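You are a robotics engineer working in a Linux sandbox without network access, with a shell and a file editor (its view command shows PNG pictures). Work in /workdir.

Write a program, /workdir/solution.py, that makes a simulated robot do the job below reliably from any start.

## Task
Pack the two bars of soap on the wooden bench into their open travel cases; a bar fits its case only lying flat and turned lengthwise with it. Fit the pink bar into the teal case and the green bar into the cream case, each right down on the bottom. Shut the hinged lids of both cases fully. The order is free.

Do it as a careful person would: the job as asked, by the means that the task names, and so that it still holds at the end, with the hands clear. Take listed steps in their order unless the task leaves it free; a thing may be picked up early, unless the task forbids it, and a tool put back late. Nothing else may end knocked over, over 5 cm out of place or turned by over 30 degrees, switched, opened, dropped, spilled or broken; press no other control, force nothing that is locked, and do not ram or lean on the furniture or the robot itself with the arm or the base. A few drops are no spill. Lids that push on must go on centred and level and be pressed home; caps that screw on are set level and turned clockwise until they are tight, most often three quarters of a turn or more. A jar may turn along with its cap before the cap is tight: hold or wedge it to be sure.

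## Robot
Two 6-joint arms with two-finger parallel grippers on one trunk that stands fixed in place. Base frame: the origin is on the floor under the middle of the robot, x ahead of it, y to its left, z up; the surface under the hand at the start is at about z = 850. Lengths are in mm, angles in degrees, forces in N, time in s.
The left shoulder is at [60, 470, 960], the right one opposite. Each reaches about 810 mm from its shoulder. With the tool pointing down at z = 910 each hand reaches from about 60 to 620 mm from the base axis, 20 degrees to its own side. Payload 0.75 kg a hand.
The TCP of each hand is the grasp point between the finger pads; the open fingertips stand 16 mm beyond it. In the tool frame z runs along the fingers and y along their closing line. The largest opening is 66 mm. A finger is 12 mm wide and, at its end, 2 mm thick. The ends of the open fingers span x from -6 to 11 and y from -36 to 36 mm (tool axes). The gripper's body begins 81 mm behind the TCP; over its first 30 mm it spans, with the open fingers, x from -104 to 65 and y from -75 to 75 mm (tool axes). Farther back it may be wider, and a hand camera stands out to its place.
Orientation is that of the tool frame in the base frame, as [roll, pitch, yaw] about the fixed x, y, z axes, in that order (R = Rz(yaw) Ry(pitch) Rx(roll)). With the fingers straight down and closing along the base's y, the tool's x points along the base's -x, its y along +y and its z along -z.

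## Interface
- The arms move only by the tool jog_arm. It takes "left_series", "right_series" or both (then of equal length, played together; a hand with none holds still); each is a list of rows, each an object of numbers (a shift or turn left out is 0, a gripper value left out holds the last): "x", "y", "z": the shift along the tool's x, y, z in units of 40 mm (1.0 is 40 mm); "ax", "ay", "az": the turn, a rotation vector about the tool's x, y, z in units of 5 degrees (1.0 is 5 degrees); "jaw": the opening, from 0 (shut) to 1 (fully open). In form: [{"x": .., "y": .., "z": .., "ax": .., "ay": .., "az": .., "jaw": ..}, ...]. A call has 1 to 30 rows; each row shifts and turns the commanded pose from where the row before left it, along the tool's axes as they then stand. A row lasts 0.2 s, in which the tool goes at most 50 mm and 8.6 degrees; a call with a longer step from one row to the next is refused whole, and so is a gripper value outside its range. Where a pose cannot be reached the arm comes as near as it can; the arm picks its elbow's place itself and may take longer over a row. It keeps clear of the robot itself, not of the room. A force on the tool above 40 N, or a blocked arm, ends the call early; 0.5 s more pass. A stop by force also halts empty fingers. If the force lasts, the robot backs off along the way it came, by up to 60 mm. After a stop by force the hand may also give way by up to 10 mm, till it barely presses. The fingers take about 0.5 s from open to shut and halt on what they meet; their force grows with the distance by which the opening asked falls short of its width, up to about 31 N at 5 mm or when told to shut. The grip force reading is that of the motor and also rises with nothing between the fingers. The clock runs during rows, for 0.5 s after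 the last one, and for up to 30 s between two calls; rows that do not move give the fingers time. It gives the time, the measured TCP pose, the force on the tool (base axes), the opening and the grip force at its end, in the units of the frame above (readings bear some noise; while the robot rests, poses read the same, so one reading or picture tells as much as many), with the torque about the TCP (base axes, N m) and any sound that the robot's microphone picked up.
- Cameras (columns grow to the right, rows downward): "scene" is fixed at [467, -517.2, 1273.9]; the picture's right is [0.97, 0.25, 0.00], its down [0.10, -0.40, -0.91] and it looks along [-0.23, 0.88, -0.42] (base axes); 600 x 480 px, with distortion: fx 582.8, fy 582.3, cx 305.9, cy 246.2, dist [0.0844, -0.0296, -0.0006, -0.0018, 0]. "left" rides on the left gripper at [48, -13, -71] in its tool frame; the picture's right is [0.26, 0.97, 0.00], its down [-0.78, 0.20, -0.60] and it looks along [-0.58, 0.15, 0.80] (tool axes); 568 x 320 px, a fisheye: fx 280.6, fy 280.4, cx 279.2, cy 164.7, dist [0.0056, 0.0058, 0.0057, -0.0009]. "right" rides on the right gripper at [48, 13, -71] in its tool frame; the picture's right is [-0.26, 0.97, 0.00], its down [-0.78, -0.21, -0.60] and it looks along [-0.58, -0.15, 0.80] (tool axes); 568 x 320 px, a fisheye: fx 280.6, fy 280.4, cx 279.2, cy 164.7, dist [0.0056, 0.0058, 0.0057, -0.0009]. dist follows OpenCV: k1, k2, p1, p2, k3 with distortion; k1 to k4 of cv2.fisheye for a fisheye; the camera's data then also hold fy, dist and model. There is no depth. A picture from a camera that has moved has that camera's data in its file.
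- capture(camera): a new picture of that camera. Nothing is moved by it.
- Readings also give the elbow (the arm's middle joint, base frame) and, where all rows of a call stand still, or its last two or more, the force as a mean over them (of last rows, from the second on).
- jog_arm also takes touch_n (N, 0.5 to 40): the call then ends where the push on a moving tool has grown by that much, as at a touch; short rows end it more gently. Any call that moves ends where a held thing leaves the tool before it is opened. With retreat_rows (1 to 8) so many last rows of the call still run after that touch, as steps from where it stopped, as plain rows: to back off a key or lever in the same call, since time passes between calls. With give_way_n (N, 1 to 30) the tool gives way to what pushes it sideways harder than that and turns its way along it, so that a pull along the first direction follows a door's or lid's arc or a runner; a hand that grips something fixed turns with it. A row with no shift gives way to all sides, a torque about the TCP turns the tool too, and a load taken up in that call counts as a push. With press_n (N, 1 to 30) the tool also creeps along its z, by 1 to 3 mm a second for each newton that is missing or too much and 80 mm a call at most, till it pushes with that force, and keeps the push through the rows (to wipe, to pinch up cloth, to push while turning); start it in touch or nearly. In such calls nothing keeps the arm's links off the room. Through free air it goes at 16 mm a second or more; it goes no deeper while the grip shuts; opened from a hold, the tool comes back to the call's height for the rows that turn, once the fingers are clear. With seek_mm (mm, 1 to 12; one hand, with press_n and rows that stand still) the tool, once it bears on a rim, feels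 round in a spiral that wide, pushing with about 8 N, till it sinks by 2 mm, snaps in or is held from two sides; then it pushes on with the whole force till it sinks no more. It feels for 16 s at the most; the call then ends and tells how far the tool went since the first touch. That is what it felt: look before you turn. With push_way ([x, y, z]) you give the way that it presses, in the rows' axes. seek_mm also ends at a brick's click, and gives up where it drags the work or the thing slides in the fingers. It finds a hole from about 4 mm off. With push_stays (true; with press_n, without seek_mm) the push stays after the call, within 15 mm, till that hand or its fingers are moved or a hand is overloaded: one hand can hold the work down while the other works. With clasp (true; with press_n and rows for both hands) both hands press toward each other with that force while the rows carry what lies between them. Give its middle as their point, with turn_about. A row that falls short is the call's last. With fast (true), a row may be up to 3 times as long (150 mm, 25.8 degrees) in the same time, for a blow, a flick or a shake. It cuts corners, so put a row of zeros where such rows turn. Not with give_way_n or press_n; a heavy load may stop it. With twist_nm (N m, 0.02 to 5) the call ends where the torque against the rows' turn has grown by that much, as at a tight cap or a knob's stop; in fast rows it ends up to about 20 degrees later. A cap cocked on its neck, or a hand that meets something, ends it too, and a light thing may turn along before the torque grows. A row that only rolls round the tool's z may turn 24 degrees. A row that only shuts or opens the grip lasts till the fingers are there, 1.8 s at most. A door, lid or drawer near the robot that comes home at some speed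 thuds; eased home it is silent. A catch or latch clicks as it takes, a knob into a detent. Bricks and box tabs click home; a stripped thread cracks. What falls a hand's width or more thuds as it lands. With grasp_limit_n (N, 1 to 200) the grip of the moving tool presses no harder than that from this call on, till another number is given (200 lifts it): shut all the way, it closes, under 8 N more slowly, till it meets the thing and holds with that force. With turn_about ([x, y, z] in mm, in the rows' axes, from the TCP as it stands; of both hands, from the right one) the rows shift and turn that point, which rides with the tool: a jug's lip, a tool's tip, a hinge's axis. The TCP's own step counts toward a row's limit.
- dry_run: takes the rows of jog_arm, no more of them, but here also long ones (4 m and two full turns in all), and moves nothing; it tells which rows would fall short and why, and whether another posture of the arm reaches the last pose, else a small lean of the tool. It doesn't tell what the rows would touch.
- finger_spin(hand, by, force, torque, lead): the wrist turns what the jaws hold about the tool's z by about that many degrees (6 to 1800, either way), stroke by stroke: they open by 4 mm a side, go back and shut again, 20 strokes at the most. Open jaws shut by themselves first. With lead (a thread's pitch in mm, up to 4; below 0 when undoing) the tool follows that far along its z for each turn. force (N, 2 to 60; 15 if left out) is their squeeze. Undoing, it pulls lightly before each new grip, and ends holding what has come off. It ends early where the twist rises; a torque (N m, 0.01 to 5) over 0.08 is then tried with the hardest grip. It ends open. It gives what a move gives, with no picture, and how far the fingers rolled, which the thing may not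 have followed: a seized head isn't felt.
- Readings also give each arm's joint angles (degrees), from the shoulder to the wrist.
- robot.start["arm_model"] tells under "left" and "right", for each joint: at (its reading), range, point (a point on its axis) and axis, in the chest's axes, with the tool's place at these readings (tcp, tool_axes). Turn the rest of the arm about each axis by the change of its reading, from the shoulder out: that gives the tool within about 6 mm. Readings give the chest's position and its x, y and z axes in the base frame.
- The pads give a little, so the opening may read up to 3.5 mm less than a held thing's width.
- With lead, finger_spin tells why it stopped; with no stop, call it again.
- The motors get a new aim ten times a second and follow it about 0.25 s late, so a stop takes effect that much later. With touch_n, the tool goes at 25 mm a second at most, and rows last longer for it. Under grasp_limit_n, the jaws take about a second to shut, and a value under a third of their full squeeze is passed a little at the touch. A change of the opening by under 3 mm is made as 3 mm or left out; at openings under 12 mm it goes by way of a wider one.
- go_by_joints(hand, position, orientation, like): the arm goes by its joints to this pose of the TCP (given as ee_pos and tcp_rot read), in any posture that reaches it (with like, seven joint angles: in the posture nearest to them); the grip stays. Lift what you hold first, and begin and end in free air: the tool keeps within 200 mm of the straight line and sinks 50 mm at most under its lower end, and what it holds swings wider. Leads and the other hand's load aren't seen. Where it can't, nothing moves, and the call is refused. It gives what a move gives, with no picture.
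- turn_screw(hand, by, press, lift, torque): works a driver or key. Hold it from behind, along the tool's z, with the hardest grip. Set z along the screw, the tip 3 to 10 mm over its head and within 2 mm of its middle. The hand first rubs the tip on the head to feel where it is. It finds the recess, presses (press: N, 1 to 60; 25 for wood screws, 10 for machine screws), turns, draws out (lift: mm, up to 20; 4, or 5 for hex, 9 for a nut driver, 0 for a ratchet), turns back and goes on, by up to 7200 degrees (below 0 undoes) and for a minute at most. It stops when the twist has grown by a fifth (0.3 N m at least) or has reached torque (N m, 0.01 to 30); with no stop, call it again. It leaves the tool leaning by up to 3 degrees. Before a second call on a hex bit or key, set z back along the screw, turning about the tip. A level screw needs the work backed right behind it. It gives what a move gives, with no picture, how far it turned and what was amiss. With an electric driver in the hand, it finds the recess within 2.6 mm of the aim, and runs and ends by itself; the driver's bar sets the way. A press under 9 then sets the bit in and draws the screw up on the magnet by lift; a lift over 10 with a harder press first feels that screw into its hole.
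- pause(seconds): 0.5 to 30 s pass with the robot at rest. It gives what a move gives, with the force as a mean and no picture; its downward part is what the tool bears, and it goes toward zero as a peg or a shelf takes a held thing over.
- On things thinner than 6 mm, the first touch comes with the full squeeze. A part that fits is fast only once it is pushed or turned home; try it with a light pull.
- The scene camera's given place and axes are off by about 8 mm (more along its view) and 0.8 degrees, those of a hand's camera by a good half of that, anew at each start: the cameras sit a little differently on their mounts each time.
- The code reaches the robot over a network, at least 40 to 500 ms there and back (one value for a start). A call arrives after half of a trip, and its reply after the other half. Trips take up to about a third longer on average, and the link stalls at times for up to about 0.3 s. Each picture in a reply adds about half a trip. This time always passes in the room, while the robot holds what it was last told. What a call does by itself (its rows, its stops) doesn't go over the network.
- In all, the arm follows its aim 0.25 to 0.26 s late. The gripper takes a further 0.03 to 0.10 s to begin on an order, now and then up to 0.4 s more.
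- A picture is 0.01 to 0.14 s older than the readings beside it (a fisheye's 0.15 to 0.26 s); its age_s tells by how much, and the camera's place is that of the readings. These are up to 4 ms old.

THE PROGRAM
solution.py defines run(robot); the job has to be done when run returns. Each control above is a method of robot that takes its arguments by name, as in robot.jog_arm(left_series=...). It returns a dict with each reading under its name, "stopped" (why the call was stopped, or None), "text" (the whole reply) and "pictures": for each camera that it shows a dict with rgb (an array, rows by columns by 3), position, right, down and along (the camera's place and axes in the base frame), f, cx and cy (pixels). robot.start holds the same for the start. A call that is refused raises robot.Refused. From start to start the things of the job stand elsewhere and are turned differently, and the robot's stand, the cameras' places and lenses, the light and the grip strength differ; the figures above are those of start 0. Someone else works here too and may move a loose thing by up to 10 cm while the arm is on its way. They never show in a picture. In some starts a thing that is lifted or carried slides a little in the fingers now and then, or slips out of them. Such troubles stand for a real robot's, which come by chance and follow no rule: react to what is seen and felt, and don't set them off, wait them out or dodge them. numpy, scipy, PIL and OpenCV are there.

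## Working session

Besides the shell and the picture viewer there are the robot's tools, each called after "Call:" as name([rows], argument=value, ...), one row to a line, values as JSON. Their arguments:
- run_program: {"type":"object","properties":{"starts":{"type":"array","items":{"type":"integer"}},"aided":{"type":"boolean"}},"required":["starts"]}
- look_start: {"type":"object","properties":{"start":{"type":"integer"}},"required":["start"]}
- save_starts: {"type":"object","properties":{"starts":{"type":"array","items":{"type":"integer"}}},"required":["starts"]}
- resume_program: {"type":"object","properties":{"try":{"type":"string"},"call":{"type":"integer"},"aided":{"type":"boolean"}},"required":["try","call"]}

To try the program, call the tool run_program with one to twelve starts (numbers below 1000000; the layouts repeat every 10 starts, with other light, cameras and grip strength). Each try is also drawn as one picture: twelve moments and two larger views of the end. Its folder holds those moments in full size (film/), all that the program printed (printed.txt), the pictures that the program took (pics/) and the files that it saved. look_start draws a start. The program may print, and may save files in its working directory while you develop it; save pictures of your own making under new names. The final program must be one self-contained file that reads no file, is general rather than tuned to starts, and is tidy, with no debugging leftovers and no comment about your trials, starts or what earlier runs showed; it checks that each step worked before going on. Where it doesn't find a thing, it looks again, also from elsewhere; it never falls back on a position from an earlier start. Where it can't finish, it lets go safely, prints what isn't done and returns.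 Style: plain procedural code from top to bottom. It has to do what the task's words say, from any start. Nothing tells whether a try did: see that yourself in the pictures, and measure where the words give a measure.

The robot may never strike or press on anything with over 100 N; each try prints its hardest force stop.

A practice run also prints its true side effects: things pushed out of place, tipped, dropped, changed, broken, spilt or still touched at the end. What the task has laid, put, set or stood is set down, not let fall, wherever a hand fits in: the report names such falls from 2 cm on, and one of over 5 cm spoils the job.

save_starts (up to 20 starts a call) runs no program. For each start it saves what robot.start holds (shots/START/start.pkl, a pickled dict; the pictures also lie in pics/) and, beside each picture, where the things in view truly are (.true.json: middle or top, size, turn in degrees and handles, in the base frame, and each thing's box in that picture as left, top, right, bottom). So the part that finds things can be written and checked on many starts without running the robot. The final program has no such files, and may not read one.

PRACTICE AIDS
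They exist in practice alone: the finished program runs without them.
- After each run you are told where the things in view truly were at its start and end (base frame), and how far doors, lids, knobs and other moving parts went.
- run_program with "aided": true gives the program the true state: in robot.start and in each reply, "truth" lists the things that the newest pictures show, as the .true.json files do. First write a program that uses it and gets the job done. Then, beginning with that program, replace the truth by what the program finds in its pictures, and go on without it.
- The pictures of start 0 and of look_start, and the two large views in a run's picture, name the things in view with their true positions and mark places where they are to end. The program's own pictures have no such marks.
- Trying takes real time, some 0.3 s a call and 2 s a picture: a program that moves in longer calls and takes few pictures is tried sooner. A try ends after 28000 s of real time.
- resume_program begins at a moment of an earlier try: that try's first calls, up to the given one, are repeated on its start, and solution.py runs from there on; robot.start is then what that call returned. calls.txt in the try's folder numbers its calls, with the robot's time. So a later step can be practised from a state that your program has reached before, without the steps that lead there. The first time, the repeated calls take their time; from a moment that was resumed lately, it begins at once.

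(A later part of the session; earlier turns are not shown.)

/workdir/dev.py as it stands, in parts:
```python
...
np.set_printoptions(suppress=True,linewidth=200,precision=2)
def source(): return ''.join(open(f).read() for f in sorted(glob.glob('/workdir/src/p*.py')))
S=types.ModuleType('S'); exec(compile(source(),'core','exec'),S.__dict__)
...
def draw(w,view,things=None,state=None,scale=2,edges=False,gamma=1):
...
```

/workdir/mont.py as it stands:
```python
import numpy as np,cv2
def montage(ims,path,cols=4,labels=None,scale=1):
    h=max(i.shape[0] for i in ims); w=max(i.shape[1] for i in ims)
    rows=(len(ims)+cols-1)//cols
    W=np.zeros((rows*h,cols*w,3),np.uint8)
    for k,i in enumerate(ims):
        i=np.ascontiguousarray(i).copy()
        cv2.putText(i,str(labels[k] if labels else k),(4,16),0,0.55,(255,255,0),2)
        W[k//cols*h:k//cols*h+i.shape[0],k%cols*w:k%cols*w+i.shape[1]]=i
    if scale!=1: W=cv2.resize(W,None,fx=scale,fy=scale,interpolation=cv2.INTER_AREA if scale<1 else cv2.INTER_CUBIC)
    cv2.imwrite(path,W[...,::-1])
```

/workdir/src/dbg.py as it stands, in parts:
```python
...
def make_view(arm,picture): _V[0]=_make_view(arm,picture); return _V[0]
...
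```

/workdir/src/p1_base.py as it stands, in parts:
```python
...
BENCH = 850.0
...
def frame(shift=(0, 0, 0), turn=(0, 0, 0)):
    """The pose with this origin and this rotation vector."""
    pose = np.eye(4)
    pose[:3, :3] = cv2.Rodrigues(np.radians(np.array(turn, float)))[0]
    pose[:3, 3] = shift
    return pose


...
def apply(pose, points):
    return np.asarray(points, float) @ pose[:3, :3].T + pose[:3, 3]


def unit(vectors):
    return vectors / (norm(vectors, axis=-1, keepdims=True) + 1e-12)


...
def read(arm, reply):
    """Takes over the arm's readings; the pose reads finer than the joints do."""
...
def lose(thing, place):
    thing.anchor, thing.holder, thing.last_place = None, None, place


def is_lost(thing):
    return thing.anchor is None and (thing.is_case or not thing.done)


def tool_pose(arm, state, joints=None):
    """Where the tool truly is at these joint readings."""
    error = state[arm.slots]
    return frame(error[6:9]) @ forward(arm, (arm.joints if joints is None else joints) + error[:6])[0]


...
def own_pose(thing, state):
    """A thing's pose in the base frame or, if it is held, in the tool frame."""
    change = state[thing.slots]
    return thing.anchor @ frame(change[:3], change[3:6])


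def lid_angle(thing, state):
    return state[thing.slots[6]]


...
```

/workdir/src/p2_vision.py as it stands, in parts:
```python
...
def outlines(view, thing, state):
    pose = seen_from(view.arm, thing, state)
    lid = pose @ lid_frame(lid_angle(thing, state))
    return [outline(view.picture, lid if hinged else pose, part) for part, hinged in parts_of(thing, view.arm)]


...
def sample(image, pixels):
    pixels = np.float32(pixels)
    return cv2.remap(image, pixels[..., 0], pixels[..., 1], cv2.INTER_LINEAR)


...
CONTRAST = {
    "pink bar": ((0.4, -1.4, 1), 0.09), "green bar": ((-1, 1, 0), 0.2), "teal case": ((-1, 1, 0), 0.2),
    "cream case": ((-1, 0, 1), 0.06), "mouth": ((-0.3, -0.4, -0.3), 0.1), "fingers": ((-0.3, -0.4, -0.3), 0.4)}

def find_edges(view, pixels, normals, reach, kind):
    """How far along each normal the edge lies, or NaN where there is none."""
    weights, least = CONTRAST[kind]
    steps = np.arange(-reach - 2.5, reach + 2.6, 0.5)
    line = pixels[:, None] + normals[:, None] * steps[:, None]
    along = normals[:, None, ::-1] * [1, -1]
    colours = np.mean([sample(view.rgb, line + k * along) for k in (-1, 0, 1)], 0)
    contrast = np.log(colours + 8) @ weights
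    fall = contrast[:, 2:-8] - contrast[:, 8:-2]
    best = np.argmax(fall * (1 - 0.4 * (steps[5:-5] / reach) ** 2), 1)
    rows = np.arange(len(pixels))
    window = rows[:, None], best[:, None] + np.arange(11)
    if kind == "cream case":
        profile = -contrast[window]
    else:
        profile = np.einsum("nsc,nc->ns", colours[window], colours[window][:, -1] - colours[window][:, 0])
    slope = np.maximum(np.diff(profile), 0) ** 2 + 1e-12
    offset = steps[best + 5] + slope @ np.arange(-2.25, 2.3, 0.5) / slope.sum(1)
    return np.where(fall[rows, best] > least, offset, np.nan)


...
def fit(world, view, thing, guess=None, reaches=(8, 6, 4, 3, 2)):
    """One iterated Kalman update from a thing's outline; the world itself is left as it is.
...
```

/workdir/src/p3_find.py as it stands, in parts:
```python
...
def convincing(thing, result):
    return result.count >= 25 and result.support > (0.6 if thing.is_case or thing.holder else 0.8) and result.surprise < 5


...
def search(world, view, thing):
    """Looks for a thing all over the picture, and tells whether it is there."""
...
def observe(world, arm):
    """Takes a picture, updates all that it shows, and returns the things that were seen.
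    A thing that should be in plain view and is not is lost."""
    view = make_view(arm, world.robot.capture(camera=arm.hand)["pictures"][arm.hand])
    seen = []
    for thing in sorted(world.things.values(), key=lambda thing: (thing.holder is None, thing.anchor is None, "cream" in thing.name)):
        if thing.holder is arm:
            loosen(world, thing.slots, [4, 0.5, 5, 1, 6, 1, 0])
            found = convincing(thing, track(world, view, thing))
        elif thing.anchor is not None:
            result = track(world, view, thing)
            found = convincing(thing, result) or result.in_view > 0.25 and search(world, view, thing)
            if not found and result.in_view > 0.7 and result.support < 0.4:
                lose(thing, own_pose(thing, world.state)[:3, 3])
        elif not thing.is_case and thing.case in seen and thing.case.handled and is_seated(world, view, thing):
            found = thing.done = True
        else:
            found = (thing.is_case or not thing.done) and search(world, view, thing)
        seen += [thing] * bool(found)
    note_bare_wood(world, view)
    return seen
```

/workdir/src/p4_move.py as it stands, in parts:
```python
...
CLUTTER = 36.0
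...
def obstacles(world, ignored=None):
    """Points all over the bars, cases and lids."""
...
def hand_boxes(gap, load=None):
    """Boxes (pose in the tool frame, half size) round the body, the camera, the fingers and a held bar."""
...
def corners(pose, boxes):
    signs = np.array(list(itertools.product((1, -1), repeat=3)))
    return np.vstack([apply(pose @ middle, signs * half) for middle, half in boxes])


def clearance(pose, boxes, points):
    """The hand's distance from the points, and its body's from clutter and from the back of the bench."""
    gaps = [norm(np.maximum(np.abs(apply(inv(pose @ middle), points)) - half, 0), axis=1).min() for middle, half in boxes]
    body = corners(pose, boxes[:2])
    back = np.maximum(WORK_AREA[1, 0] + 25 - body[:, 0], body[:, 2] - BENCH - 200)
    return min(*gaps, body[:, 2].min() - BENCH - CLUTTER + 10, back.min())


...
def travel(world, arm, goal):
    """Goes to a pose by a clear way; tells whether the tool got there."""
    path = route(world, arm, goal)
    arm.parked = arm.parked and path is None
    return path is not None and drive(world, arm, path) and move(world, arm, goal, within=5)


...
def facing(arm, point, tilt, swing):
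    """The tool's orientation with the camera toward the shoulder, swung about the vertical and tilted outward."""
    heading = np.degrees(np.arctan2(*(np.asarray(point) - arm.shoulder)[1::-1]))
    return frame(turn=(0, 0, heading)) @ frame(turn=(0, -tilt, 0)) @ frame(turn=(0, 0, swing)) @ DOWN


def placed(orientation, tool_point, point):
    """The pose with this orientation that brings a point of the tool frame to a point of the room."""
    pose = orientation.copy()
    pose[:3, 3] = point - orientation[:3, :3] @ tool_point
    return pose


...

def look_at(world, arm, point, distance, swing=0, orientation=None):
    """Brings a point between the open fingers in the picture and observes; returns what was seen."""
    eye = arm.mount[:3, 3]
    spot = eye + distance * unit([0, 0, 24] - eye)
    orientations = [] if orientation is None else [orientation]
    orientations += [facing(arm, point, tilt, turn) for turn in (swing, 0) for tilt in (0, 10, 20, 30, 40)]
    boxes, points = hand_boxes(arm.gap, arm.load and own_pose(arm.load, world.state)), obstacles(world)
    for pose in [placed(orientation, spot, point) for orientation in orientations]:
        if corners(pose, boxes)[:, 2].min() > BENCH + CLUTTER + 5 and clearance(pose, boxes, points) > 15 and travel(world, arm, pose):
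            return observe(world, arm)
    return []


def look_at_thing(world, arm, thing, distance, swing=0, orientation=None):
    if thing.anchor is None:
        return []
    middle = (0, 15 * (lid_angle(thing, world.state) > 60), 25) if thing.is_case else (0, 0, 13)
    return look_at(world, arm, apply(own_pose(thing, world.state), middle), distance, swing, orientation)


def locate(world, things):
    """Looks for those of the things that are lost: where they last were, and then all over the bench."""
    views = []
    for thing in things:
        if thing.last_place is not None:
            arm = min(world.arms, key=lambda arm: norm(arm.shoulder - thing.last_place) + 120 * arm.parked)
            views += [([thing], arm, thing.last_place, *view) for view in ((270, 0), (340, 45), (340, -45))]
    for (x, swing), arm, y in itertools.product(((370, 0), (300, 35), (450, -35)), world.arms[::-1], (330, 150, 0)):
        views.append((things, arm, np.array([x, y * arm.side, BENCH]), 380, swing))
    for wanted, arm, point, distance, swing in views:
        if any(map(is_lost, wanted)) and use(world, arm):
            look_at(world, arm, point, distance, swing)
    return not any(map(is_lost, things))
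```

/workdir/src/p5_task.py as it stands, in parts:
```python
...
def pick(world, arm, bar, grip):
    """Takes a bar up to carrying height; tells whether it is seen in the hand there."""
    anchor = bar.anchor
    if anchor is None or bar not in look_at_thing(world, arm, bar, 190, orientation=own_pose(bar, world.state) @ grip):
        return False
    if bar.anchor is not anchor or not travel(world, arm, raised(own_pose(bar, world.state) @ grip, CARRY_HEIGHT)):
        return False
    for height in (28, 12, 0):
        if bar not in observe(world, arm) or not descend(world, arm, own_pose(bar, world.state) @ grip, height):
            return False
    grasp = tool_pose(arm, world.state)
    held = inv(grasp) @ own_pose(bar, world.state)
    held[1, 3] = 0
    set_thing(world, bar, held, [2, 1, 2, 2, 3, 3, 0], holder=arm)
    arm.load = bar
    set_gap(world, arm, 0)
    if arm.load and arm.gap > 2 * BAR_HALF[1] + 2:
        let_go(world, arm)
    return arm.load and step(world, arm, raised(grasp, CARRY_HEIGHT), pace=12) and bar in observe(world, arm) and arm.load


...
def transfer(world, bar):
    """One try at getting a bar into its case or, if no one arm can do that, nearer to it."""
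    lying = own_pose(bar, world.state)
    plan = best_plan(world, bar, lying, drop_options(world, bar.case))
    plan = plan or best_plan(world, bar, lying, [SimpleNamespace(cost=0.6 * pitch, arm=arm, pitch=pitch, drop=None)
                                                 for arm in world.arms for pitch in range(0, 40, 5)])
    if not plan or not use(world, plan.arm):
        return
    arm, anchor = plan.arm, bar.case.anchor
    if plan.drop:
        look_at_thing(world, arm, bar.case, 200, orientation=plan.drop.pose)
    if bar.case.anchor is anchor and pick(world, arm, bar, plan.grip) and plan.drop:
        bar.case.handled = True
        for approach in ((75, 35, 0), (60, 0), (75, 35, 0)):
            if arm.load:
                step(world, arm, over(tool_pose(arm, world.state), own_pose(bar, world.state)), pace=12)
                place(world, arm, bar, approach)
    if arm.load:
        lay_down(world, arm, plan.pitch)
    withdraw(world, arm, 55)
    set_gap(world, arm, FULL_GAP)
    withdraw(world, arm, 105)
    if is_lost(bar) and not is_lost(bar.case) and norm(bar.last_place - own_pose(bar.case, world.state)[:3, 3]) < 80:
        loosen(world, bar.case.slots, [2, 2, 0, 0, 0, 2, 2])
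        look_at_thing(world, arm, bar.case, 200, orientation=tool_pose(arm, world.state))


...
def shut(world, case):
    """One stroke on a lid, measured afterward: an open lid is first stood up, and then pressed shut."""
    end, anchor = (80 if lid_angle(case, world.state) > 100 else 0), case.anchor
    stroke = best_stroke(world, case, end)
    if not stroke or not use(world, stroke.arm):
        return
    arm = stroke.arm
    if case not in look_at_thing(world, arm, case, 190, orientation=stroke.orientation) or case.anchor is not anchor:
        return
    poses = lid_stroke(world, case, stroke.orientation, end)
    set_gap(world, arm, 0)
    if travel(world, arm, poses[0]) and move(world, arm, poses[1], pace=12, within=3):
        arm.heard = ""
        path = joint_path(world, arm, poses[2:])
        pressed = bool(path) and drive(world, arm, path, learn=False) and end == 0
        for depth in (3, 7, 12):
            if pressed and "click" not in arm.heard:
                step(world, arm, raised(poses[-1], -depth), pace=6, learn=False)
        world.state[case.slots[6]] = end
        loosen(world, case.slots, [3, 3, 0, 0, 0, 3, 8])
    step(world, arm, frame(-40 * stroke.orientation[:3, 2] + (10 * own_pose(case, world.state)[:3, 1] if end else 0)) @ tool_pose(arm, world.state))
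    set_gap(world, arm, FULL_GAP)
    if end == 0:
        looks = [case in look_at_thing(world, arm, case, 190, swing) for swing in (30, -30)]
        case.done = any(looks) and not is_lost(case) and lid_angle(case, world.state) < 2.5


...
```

```bash
cd /workdir && grep -h "REL" runs/011_*/trace.txt | sed 's/ | [^h]*held/ held/' | cut -c1-200 | head -40; awk '/^shut cream/{c++} c>=1' runs/011_start1/trace.txt | cut -c1-250 | head -40; awk '/^shut teal/{c++} c>=1' runs/011_start2/trace.txt | cut -c1-250 | head -32
```

```text
  obs12 #35 pink  0.69/1.00/0.6 held [ 0.4  0.1 -0.5] [ 0.5  0.3 -0.2] gap 49.2 lid125.0 REL est [-0.9  0.5 57.4] true [-0.9  1.1 56. ] dyaw 0
  obs13 #37 pink  0.69/1.00/0.6 held [ 0.4  0.1 -0.5] [ 0.5  0.4 -0.1] gap 49.2 lid125.0 REL est [-0.3  0.1 50.4] true [ 0.  0. 49.] dyaw 0
  obs14 #39 pink  0.68/0.99/0.3 held [ 0.5 -0.  -0.7] [ 0.4  0.6 -0.2] gap 49.2 lid125.0 REL est [-0.1 -0.6 39.4] true [ 0.  0. 38.] dyaw 0
  obs15 #41 pink  0.68/1.00/0.5 held [ 0.6 -0.  -0.6] [ 0.4  0.4 -0.2] gap 49.2 lid124.9 REL est [-0.9  0.3 32.7] true [-1.   0.1 32. ] dyaw 0
  obs29 #90 green 0.74/0.98/0.1 held [-0.1 -0.1  0.1] [-0.3 20.2  0.1] gap 49.2 lid125.5 REL est [-0.8  0.6 57.6] true [-0.8  0.5 58. ] dyaw 1
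  obs30 #92 green 0.74/0.97/0.2 held [-0.1 -0.1  0. ] [-0.5 20.4 -0. ] gap 49.2 lid125.5 REL est [-1.   0.6 50.1] true [-1.4 -0.3 49. ] dyaw 0
  obs31 #94 green 0.74/0.86/0.1 held [-0.1 -0.  -0. ] [-0.4 20.4 -0. ] gap 49.2 lid125.5 REL est [-0.1 -0.7 39.1] true [-0.5 -0.8 39. ] dyaw 1
  obs32 #96 green 0.74/0.71/0.1 held [-0.2 -0.  -0.1] [-0.4 20.6  0. ] gap 49.2 lid125.5 REL est [-0.7  0.1 30.2] true [-1.4 -0.3 30. ] dyaw 1
  obs16 #43 pink  0.71/1.00/0.3 held [0.4 0.1 3.9] [-0.2 -0.9  0.1] gap 49.1 lid125.7 lid125.8 REL est [ 0.4  0.7 58.5] true [ 0.  0. 58.] dyaw 0
  obs17 #45 pink  0.70/0.99/0.2 held [0.5 0.1 3.8] [-0.1 -0.8  0.2] gap 49.1 lid125.6 lid125.8 REL est [-0.6 -0.8 51.5] true [-1.3 -0.6 51. ] dyaw 0
  obs18 #47 pink  0.69/1.00/0.3 held [0.6 0.  3.7] [-0.2 -1.   0.3] gap 49.1 lid125.5 lid125.9 REL est [-0.3  0.1 40.4] true [-0.9  0.3 40. ] dyaw 0
  obs19 #49 pink  0.69/1.00/0.5 held [0.6 0.1 3.3] [ 0.1 -0.5  0.1] gap 49.1 lid125.5 lid125.9 REL est [ 0.1  0.2 27.8] true [ 0.  0. 27.] dyaw 0
  obs33 #99 green 0.85/0.85/0.2 held [-0.3 -0.2 -0.1] [ 0.2 30.  -0.2] gap 49.1 lid125.6 REL est [-1.   0.9 56.2] true [-1.   0.3 57. ] dyaw 1
  obs34 #101 green 0.85/0.85/0.1 held [-0.3 -0.2 -0.2] [ 0.2 30.2 -0.2] gap 49.1 lid125.6 REL est [-0.5 -0.1 51.4] true [-1.3 -0.6 52. ] dyaw 0
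  obs35 #104 green 0.85/0.82/0.3 held [-0.2 -0.1 -0.3] [ 0.3 30.3 -0.5] gap 49.1 lid125.7 REL est [ 0.4 -0.7 43.4] true [ 0.6 -1.3 44. ] dyaw 0
  obs36 #106 green 0.85/0.60/0.2 held [-0.2 -0.1 -0.5] [ 0.1 30.5 -0.3] gap 49.1 lid125.6 REL est [-0.7  0.3 32.7] true [-1.   0.3 32. ] dyaw 1
  obs12 #33 pink  0.78/0.99/0.2 held [0.4 0.1 4.8] [ 0.3  0.1 -0.1] gap 49.1 lid124.8 lid125.7 REL est [-0.6 -0.  57.6] true [-1.   0.2 57. ] dyaw 0
  obs13 #35 pink  0.78/0.98/0.4 held [0.4 0.1 4.9] [ 0.5  0.2 -0.1] gap 49.1 lid124.7 lid125.7 REL est [-0.3  1.4 50. ] true [-0.8  1.2 49. ] dyaw 0
  obs14 #37 pink  0.78/0.98/0.5 held [0.4 0.  4.8] [0.6 0.1 0. ] gap 49.1 lid124.7 lid125.7 REL est [ 0.7  0.2 40. ] true [ 1.  -0.2 39. ] dyaw 0
  obs15 #39 pink  0.77/0.99/0.7 held [0.5 0.  4.5] [0.1 0.2 0. ] gap 49.1 lid124.7 lid125.7 REL est [ 0.8 -1.3 27.1] true [ 0.8 -1.2 26. ] dyaw 0
  obs29 #88 green 0.80/0.83/0.3 held [ 0.  -0.2  2.5] [-0.   0.2 -0.3] gap 49.1 lid125.5 REL est [ 0.2 -0.5 58.3] true [ 0.1 -1.  58. ] dyaw 0
  obs30 #90 green 0.79/0.95/0.6 held [ 0.  -0.2  2.5] [ 0.6  0.3 -0.3] gap 49.1 lid125.5 REL est [-0.5 -0.1 50.2] true [-1.  -0.1 50. ] dyaw 0
  obs31 #92 green 0.79/0.97/0.5 held [ 0.1 -0.2  2.4] [ 0.1  0.2 -0.3] gap 49.1 lid125.5 REL est [-0.3  0.2 39.1] true [ 0.  0. 39.] dyaw 0
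  obs32 #94 green 0.79/0.79/0.4 held [ 0.1 -0.2  2.5] [ 0.2  0.3 -0.3] gap 49.1 lid125.5 REL est [-0.3 -0.7 29.3] true [ 0.1 -1.  29. ] dyaw 1
shut cream case
 travel [ 293.5 -449.7 1096.7]y-175 -> True miss [ 1.3 -0.8  3. ] F [11.2  2.4  5.7] #116
 travel [459.3  54.3 972.7]y135 -> False miss [-166.6  391.9  126.2] F [ 1.2 -0.9  0.9] #116
 travel [421.2  92.6 925.8]y135 -> True miss [-0.1  0.6 -1.7] F [-8.   7.2  3. ] #117
 obs39 #118 cream 0.90/0.53/1.2! | no cream   TRUE lid-0.0 lid125.4 [494.0, 18.0, 865.0] y18 [449.0, 254.0, 865.0] y109
= shut None
locate [cream case,green bar]
= locate True
shut cream case
 travel [459.3  54.3 972.7]y135 -> False miss [-30.   30.7 -47. ] F [0] #118
 travel [421.2  92.6 925.8]y135 -> True miss [-0.2  0.4 -1.8] F [ 8.4 -8.  -5.6] #119
 obs40 #120 cream 0.89/0.53/1.2! | no cream   TRUE lid-0.0 lid125.4 [494.0, 18.0, 865.0] y18 [449.0, 254.0, 865.0] y109
= shut None
locate [cream case,green bar]
= locate True
shut cream case
 travel [459.3  54.3 972.7]y135 -> False miss [-30.1  30.6 -47.1] F [0] #120
 travel [421.2  92.6 925.8]y135 -> True miss [-0.4  0.8 -0.4] F [ 12.7 -11.1  -2.8] #121
 obs41 #122 cream 0.90/0.52/1.8! | no cream   TRUE lid-0.0 lid125.4 [494.0, 18.0, 865.0] y18 [449.0, 254.0, 865.0] y109
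= shut None
locate [cream case,green bar]
= locate True
shut cream case
 travel [459.3  54.3 972.7]y135 -> False miss [-30.4  31.  -45.6] F [0] #122
 travel [421.2  92.6 925.8]y135 -> True miss [ 0.2  1.9 -0.8] F [-8.7  8.4  0.3] #123
 obs42 #124 cream 0.91/0.49/1.3! | no cream   TRUE lid-0.0 lid125.4 [494.0, 18.0, 865.0] y18 [449.0, 254.0, 865.0] y109
= shut None
locate [cream case,green bar]
= locate True
shut cream case
 travel [459.3  54.3 972.7]y135 -> False miss [-29.8  32.  -46.1] F [0] #124
 travel [421.2  92.6 925.8]y135 -> True miss [-0.7  0.8 -1.8] F [-9.6 10.3  1.8] #125
 obs43 #126 cream 0.89/0.52/1.3! | no cream   TRUE lid-0.0 lid125.4 [494.0, 18.0, 865.0] y18 [449.0, 254.0, 865.0] y109
= shut None
locate [cream case,green bar]
= locate True
shut cream case
 travel [459.3  54.3 972.7]y135 -> False miss [-30.7  31.  -47. ] F [0] #126
 travel [421.2  92.6 925.8]y135 -> True miss [ 0.6 -0.7  0.3] F [ 3.9 -5.7 -4.6] #127
 obs44 #128 cream 0.89/0.53/1.6! | no cream   TRUE lid-0.0 lid125.4 [494.0, 18.0, 865.0] y18 [449.0, 254.0, 865.0] y109
shut teal case
 travel [281.8  91.7 972.7]y123 -> True miss [-1.3  0.2  1. ] F [-7.3 13.4 -1.2] #47
 obs17 #48 teal  0.75/0.98/1.7 | green 0.38/1.00/0.3! | no green | cream 1.00/0.75/1.3 | SEATED True 0.68/0.89/0.9 [ 1.2  1.6  1.   1.1  0.8 -0.5]  lid125.9 lid125.8 TRUE lid126.3 lid125.3 [334.0, 71.0, 865.0] y102
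 set_gap left 0 -> None gap 0.0
 travel [221.8  45.1 967.8]y123 -> True miss [ 0.7  1.3 -0.7] F [-6.5 17.5 -4.2] #50
 step [221.8  45.1 917.8]y123 -> True miss [-0.4 -0.2 -0.6] F [ 0.9 -4.   5.2] #51
 step [280.8  56.7 993.6]y123 -> True miss [ 0.1 -0.5  0.1] F [-0.5  1.7 -9.1] #53
 set_gap left 66.0 -> None gap 65.9
= shut None
locate [teal case,pink bar]
= locate True
shut teal case
 travel [281.8  91.8 972.7]y123 -> True miss [-0.1 -0.3  0.5] F [ 11.2 -17.    2.9] #55
 obs18 #56 teal  0.98/0.91/1.0 | green 0.37/1.00/0.9! | no green | cream 0.97/0.73/1.9 | SEATED False 0.67/0.64/0.5 [ 1.   0.8 -0.3 -0.1  0.9 -0.7]  lid81.3 lid125.7 TRUE lid81.9 lid125.3 [334.0, 71.0, 865.0] y102
 set_gap left 0 -> None gap 0.0
 travel [283.   57.4 984.3]y123 -> True miss [0.2 0.3 0.9] F [-9.2 17.9 -6.9] #58
 step [283.   57.4 954.3]y123 -> True miss [-1.3 -0.3 -0.5] F [-0.5 -0.6  4.9] #59
 SOUND #60 click
 step [348.8  69.7 945.6]y123 -> True miss [-0.2  0.9  0.1] F [-1.6  0.8 -9.2] #61
 set_gap left 66.0 -> None gap 65.9
 travel [287.3  76.9 972.7]y153 -> True miss [ 1.  -0.3  0.4] F [ 12.2 -16.3   1.2] #63
 obs19 #64 teal  1.00/0.98/0.4 | green 0.22/0.73/0.4! | cream 0.52/0.22/8.1! | no cream | SEATED False 0.72/0.00/0.0   lid-1.2 TRUE lid-0.0 lid125.3 [334.0, 72.0, 865.0] y102 [415.0, -100.0, 865.0] y-3
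 travel [313.  106.3 972.7]y93 -> True miss [-1.2  0.1  0. ] F [ 11.3 -17.1   3.6] #65
 obs20 #66 teal  1.00/0.93/0.9 | green 1.00/1.00/0.4 | cream 1.00/0.76/0.8 | SEATED False 1.00/0.00/0.0   lid-1.5 lid125.8 TRUE lid-0.0 lid125.3 [334.0, 72.0, 865.0] y102
= shut None
locate [cream case,green bar]
= locate True
transfer green bar
 travel [ 293.5  449.7 1096.7]y175 -> True miss [ 1.  -0.2  2.3] F [ 1.3 -1.5 -9.4] #67
 travel [363.9 -76.6 981.6]y176 -> True miss [ 0.3 -0.  -0.7] F [-12.6 -15.9  -5.2] #68
 obs21 #69 teal  0.32/0.87/1.9 | green 0.53/1.00/1.4 | cream 0.82/1.00/1.9 | SEATED False 0.11/0.00/0.0   lid-1.4 lid125.6 TRUE lid-0.0 lid125.3 [415.0, -100.0, 865.0] y-3 [334.0, 72.0, 865.0] y102
 pick right green bar [ 3.5  0.  27.7]y180
```

```bash
cd /workdir && cat >> dev.py <<'EOF'
_cache={}
def snap(run,i):
    "world before observation i of a run, and its view"
    if run not in _cache: _cache[run]=[pickle.load(open(f'/workdir/runs/{run}/{n}.pkl','rb')) for n in('log','snaps')]
    log,snaps=_cache[run]; call,hand,b=snaps[i]; w=pickle.loads(b)
    arm=[a for a in w.arms if a.hand==hand][0]
    return w,S.make_view(arm,log[call][2]['pictures'][hand])
def nsnaps(run): snap(run,0); return len(_cache[run][1])
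EOF
cat > v1.py <<'EOF'
from dev import *
ims=[];names=[]
for a in sys.argv[2:]:
    run,i=a.split(':'); w,v=snap(run,int(i)); t=w.things[sys.argv[1]]
    r=S.fit(w,v,t); st=r.state if r.support else w.state
    im=draw(w,v,[t],st,scale=3,edges=True)
    px=np.vstack([s[1] for s in S.outlines(v,t,st)]); c=np.clip(np.median(px,0)*3,[330,300],[568*3-330,320*3-300]).astype(int)
    ims.append(im[c[1]-300:c[1]+300,c[0]-330:c[0]+330]); names.append(a+' %.2f'%r.support)
montage(ims,'pics/m.png',2,names,1)
EOF
python3 v1.py "cream case" 011_start1:39 011_start2:17 011_start2:19 010_start2:13
```

```text
(no output)
```

View /workdir/pics/m.png

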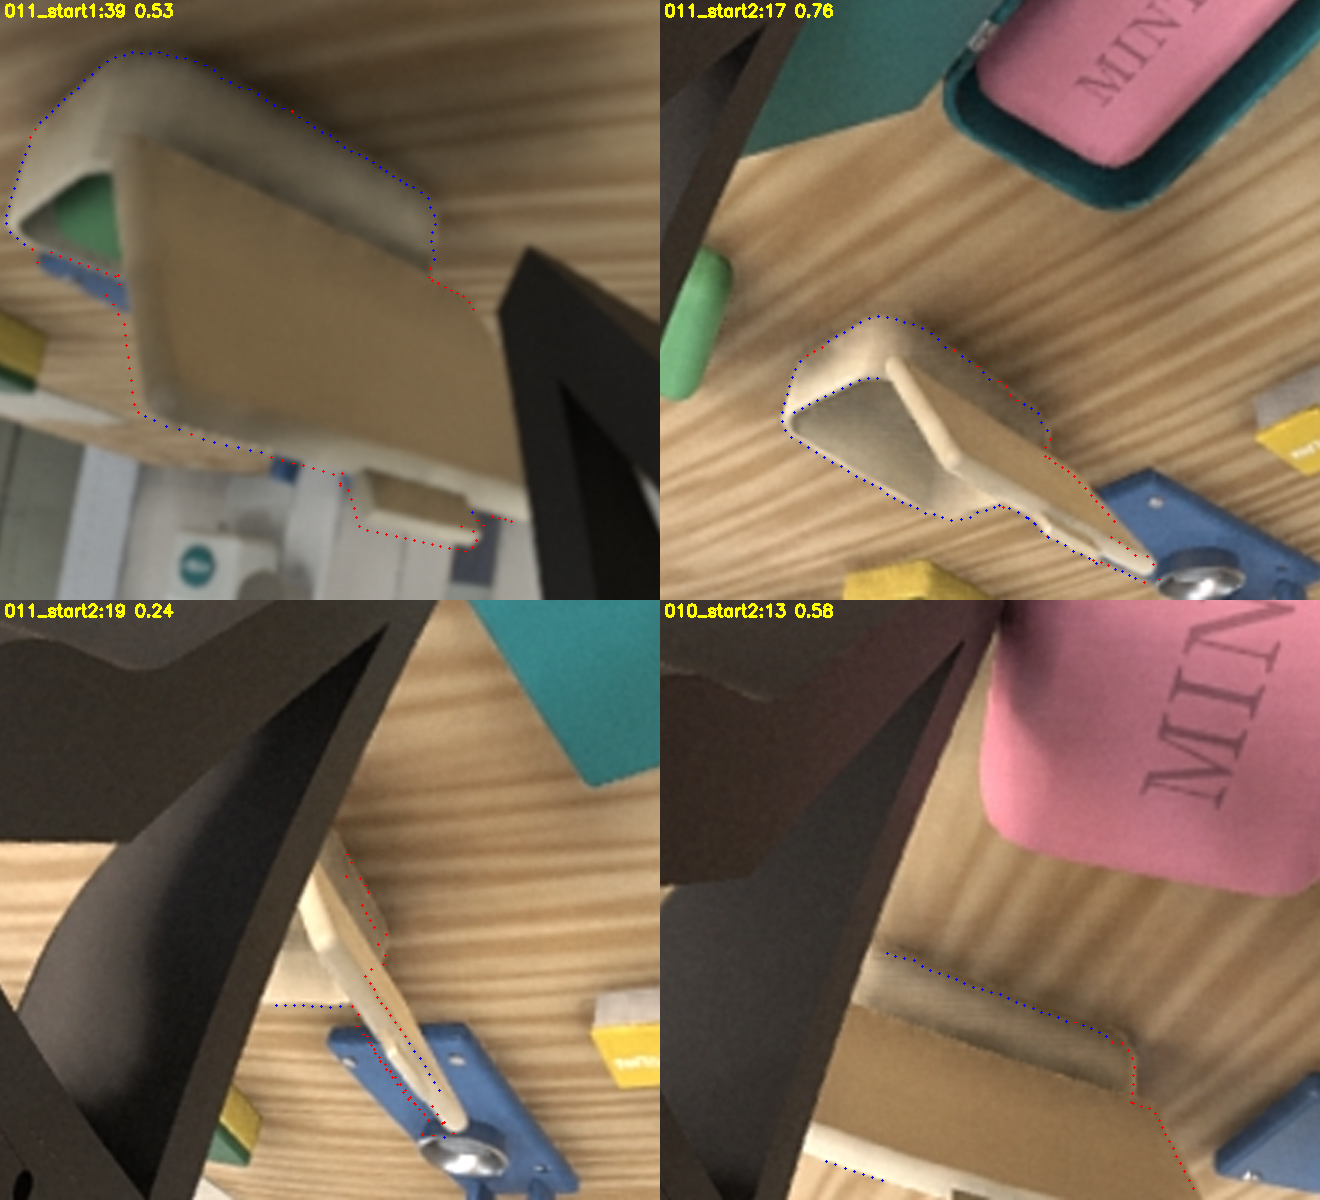

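```bash
cd /workdir && cat > t4.py <<'EOF'
from dev import *
rng=np.random.default_rng(0)
name=sys.argv[1]; runs=sys.argv[2].split(',')
items=[]
for run in runs:
    for i in range(nsnaps(run)):
        w,v=snap(run,i); t=w.things[name]
        if t.anchor is None or t.holder: continue
        if i+1<nsnaps(run) and abs(snap(run,i+1)[0].state[t.slots[6]]-w.state[t.slots[6]])>12: continue
        r=S.fit(w,v,t)
        if r.in_view>.1 and r.count>=25: items.append((run,i))
def ev(tag):
    rng=np.random.default_rng(0); good=[];bad=[]
    for run,i in items:
        w,v=snap(run,i); t=w.things[name]; r=S.fit(w,v,t); good.append(r.support)
        A=t.anchor
        for k in range(2):
            a=rng.uniform(0,2*np.pi); d=rng.uniform(15,70); t.anchor=S.frame((d*np.cos(a),d*np.sin(a),0))@A
            for reaches in((8,6,4,3,2),(20,14,10,6,4,3,2)):
                q=S.fit(w,v,t,reaches=reaches)
                if q.count>=25 and q.surprise<5: bad.append(q.support)
    good=np.array(good); print(tag,len(good),'good pct',np.percentile(good,[0,3,10,25,50]),'bad',len(bad),np.percentile(bad,[50,90,97,99,100]),[items[k] for k in np.argsort(good)[:4]])
exec(open(sys.argv[3]).read() if len(sys.argv)>3 else "ev('now')")
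EOF
cat > var1.py <<'EOF'
ev('now')
def mk(rev,lum):
    def find_edges(view, pixels, normals, reach, kind):
        weights, least = S.CONTRAST[kind]
        steps = np.arange(-reach - 2.5, reach + 2.6, 0.5)
        line = pixels[:, None] + normals[:, None] * steps[:, None]
        along = normals[:, None, ::-1] * [1, -1]
        colours = np.mean([S.sample(view.rgb, line + k * along) for k in (-1, 0, 1)], 0)
        logs=np.log(colours + 8); change=logs[:, 2:-8] - logs[:, 8:-2]
        fall = change @ weights
        if kind=='cream case':
            fall=np.maximum(fall+lum*np.clip(change.mean(-1),0,.4),-fall-rev)
        best = np.argmax(fall * (1 - 0.4 * (steps[5:-5] / reach) ** 2), 1)
        rows = np.arange(len(pixels))
        window = rows[:, None], best[:, None] + np.arange(11)
        if kind == "cream case":
            profile = -(logs[window]@weights)*np.sign(change[rows,best]@weights)[:,None]
        else:
            profile = np.einsum("nsc,nc->ns", colours[window], colours[window][:, -1] - colours[window][:, 0])
        slope = np.maximum(np.diff(profile), 0) ** 2 + 1e-12
        offset = steps[best + 5] + slope @ np.arange(-2.25, 2.3, 0.5) / slope.sum(1)
        return np.where(fall[rows, best] > least, offset, np.nan)
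    return find_edges
for rev,lum,least in((.06,0,.06),(.02,0,.06),(.03,0,.045),(.03,.1,.06)):
    S.find_edges=mk(rev,lum); S.CONTRAST['cream case']=((-1,0,1),least); ev((rev,lum,least))
EOF
time python3 t4.py "cream case" 011_start0,011_start1,011_start2 var1.py
```

```text
now 86 good pct [0.   0.33 0.51 0.57 0.76] bad 289 [0.04 0.24 0.43 0.49 0.63] [('011_start1', 22), ('011_start1', 14), ('011_start2', 19), ('011_start0', 13)]
(0.06, 0, 0.06) 86 good pct [0.4  0.51 0.58 0.69 0.8 ] bad 292 [0.08 0.29 0.49 0.71 0.82] [('011_start0', 13), ('011_start2', 2), ('011_start0', 14), ('011_start0', 15)]
(0.02, 0, 0.06) 86 good pct [0.43 0.52 0.57 0.72 0.8 ] bad 288 [0.1  0.34 0.49 0.71 0.85] [('011_start0', 13), ('011_start2', 2), ('011_start2', 27), ('011_start1', 14)]
(0.03, 0, 0.045) 86 good pct [0.43 0.53 0.62 0.74 0.82] bad 288 [0.13 0.35 0.53 0.71 0.85] [('011_start0', 13), ('011_start0', 14), ('011_start2', 27), ('011_start0', 15)]
(0.03, 0.1, 0.06) 86 good pct [0.39 0.52 0.63 0.73 0.82] bad 290 [0.11 0.32 0.46 0.71 0.85] [('011_start0', 13), ('011_start0', 14), ('011_start0', 15), ('011_start0', 12)]
real	1m35.833s
user	1m35.867s
sys	0m0.136s
```

```bash
cd /workdir && cat > ed.py <<'EOF'
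def sub(f,a,b,n=1):
    f='/workdir/src/'+f; s=open(f).read(); assert s.count(a)==n or (n==0 and a in s),(f,a,s.count(a)); open(f,'w').write(s.replace(a,b))
def between(f,a,b,new):
    f='/workdir/src/'+f; s=open(f).read(); i=s.index(a); j=s.index(b,i) if b else len(s); open(f,'w').write(s[:i]+new+s[j:])
P1,P2,P3,P4,P5,DBG='p1_base.py','p2_vision.py','p3_find.py','p4_move.py','p5_task.py','dbg.py'
EOF
python3 - <<'EOF'
from ed import *
between(P2,'    contrast = np.log(colours + 8) @ weights','    slope = np.maximum','''    contrast = np.log(colours + 8) @ weights
    fall = contrast[:, 2:-8] - contrast[:, 8:-2]
    # Cream is cooler than the wood, but warmer than most else that may lie behind it.
    strength = np.maximum(fall, -fall - 0.03) if kind == "cream case" else fall
    best = np.argmax(strength * (1 - 0.4 * (steps[5:-5] / reach) ** 2), 1)
    rows = np.arange(len(pixels))
    window = rows[:, None], best[:, None] + np.arange(11)
    if kind == "cream case":
        profile = -contrast[window] * np.sign(fall[rows, best])[:, None]
    else:
        profile = np.einsum("nsc,nc->ns", colours[window], colours[window][:, -1] - colours[window][:, 0])
''')
sub(P2,'np.where(fall[rows, best] > least','np.where(strength[rows, best] > least')
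sub(P2,'((-1, 0, 1), 0.06)','((-1, 0, 1), 0.05)')
sub(P3,'result.support > (0.6 if thing.is_case or thing.holder else 0.8)','result.support > (0.53 if thing.is_case or thing.holder else 0.75)')
between(P4,'def look_at(','def locate(','''def look_at(world, arm, point, distance, swing=0, orientation=None):
    """Brings a point between the open fingers in the picture and observes; returns what was seen."""
    eye = arm.mount[:3, 3]
    orientations = [] if orientation is None else [orientation]
    orientations += [facing(arm, point, tilt, turn) for turn in (swing, 0) for tilt in (0, 10, 20, 30, 40)]
    boxes, points = hand_boxes(arm.gap), obstacles(world)
    for orientation, farther in itertools.product(orientations, (0, 25, 50)):
        pose = placed(orientation, eye + (distance + farther) * unit([0, 0, 24] - eye), point)
        clear = corners(pose, boxes)[:, 2].min() > BENCH + CLUTTER + 5 and clearance(pose, boxes, points) > 15
        if clear and travel(world, arm, pose):
            return observe(world, arm)
    return []


def inspect(world, arm, thing, orientation=None, swing=0):
    """Looks closely at a thing, from other sides too if need be; if no look shows it, it is lost."""
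    for view in ((190, swing, orientation), (220, swing + 45), (220, swing - 45)):
        if thing.anchor is None:
            return False
        middle = (0, 15 * (lid_angle(thing, world.state) > 60), 25) if thing.is_case else (0, 0, 13)
        middle = apply(own_pose(thing, world.state), middle)
        if thing in look_at(world, arm, middle, *view):
            return True
    lose(thing, middle)
    return False


''')
sub(P5,'''    if anchor is None or bar not in look_at_thing(world, arm, bar, 190, orientation=own_pose(bar, world.state) @ grip):
        return False
    if bar.anchor is not anchor or not travel(''','''    if anchor is None or not inspect(world, arm, bar, own_pose(bar, world.state) @ grip):
        return False
    if bar.anchor is not anchor or not travel(''')
sub(P5,'look_at_thing(world, arm, bar.case, 200, orientation=plan.drop.pose)','inspect(world, arm, bar.case, plan.drop.pose)')
sub(P5,'look_at_thing(world, arm, bar.case, 200, orientation=tool_pose(arm, world.state))','inspect(world, arm, bar.case, tool_pose(arm, world.state))')
sub(P5,'if case not in look_at_thing(world, arm, case, 190, orientation=stroke.orientation) or','if not inspect(world, arm, case, stroke.orientation) or')
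sub(P5,'''        looks = [case in look_at_thing(world, arm, case, 190, swing) for swing in (30, -30)]
        case.done = any(looks) and not is_lost(case) and lid_angle(case, world.state) < 2.5
''','''        case.done = all(inspect(world, arm, case, swing=swing) for swing in (30, -30)) and lid_angle(case, world.state) < 2.5
''')
sub(P3,'elif not thing.is_case and thing.case in seen and thing.case.handled and is_seated','elif not thing.is_case and not thing.done and thing.case in seen and thing.case.handled and is_seated')
sub(P3,'found = (thing.is_case or not thing.done) and search(world, view, thing)','found = is_lost(thing) and search(world, view, thing)')
sub(P3,'elif not thing.is_case and not thing.done and thing.case in seen','elif is_lost(thing) and not thing.is_case and thing.case in seen')
EOF
./build.sh; cat t2.py
```

```text
1276 solution.py
from dev import *
L=[layout(s) for s in range(10)]
rows=[]; cur=[]
of=S.filling
def fl(view,thing,state,colour,hidden):
    f=of(view,thing,state,colour,hidden); P=S.own_pose(thing,state); T=cur[0][thing.name]
    d=np.linalg.norm((P-T)[:3,3]); dy=(S.yaw_of(P)-S.yaw_of(T)+180)%360-180
    if not thing.is_case: dy=(dy+90)%180-90
    rows.append((thing.name,d<70 and abs(dy)<15,f,last[0].support,last[0].in_view,d,dy,cur[1],cur[2])); return f
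S.filling=fl
last=[0]; ofit=S.fit
def ft(*a,**k): last[0]=ofit(*a,**k); return last[0]
S.fit=ft
wrong=[];n=0
for s in range(60):
    st=pickle.load(open(f'shots/{s}/start.pkl','rb'))
    for i in(0,1):
        w=world_of(st); arm=w.arms[i]; cur[:]=[L[s%10],s,arm.hand]
        v=S.make_view(arm,st['pictures'][arm.hand]); S.calibrate_camera(w,v)
        for name in ('pink bar','teal case','green bar','cream case'):
            t=w.things[name]
            if S.search(w,v,t):
                n+=1; P=S.own_pose(t,w.state); T=L[s%10][name]; dy=(S.yaw_of(P)-S.yaw_of(T)+180)%360-180
                if not t.is_case: dy=(dy+90)%180-90
                if np.linalg.norm((P-T)[:3,3])>70 or abs(dy)>15: wrong.append((s,arm.hand,name,P[:3,3],dy))
print(n,wrong)
for n in ('pink bar','green bar','teal case','cream case'):
    g=np.array([r[2:5] for r in rows if r[0]==n and r[1]]); print(n,len(g),'fill',np.percentile(g[:,0],[0,5,25,50]),'sup',np.percentile(g[:,1],[0,5,25,50]),'sum',np.percentile(g[:,0]+g[:,1],[0,5,25,50]))
    for r in sorted([r for r in rows if r[0]==n and not r[1]],key=lambda r:-r[2]-r[3])[:5]: print('    wrong',np.array(r[2:7]),r[7:])
```

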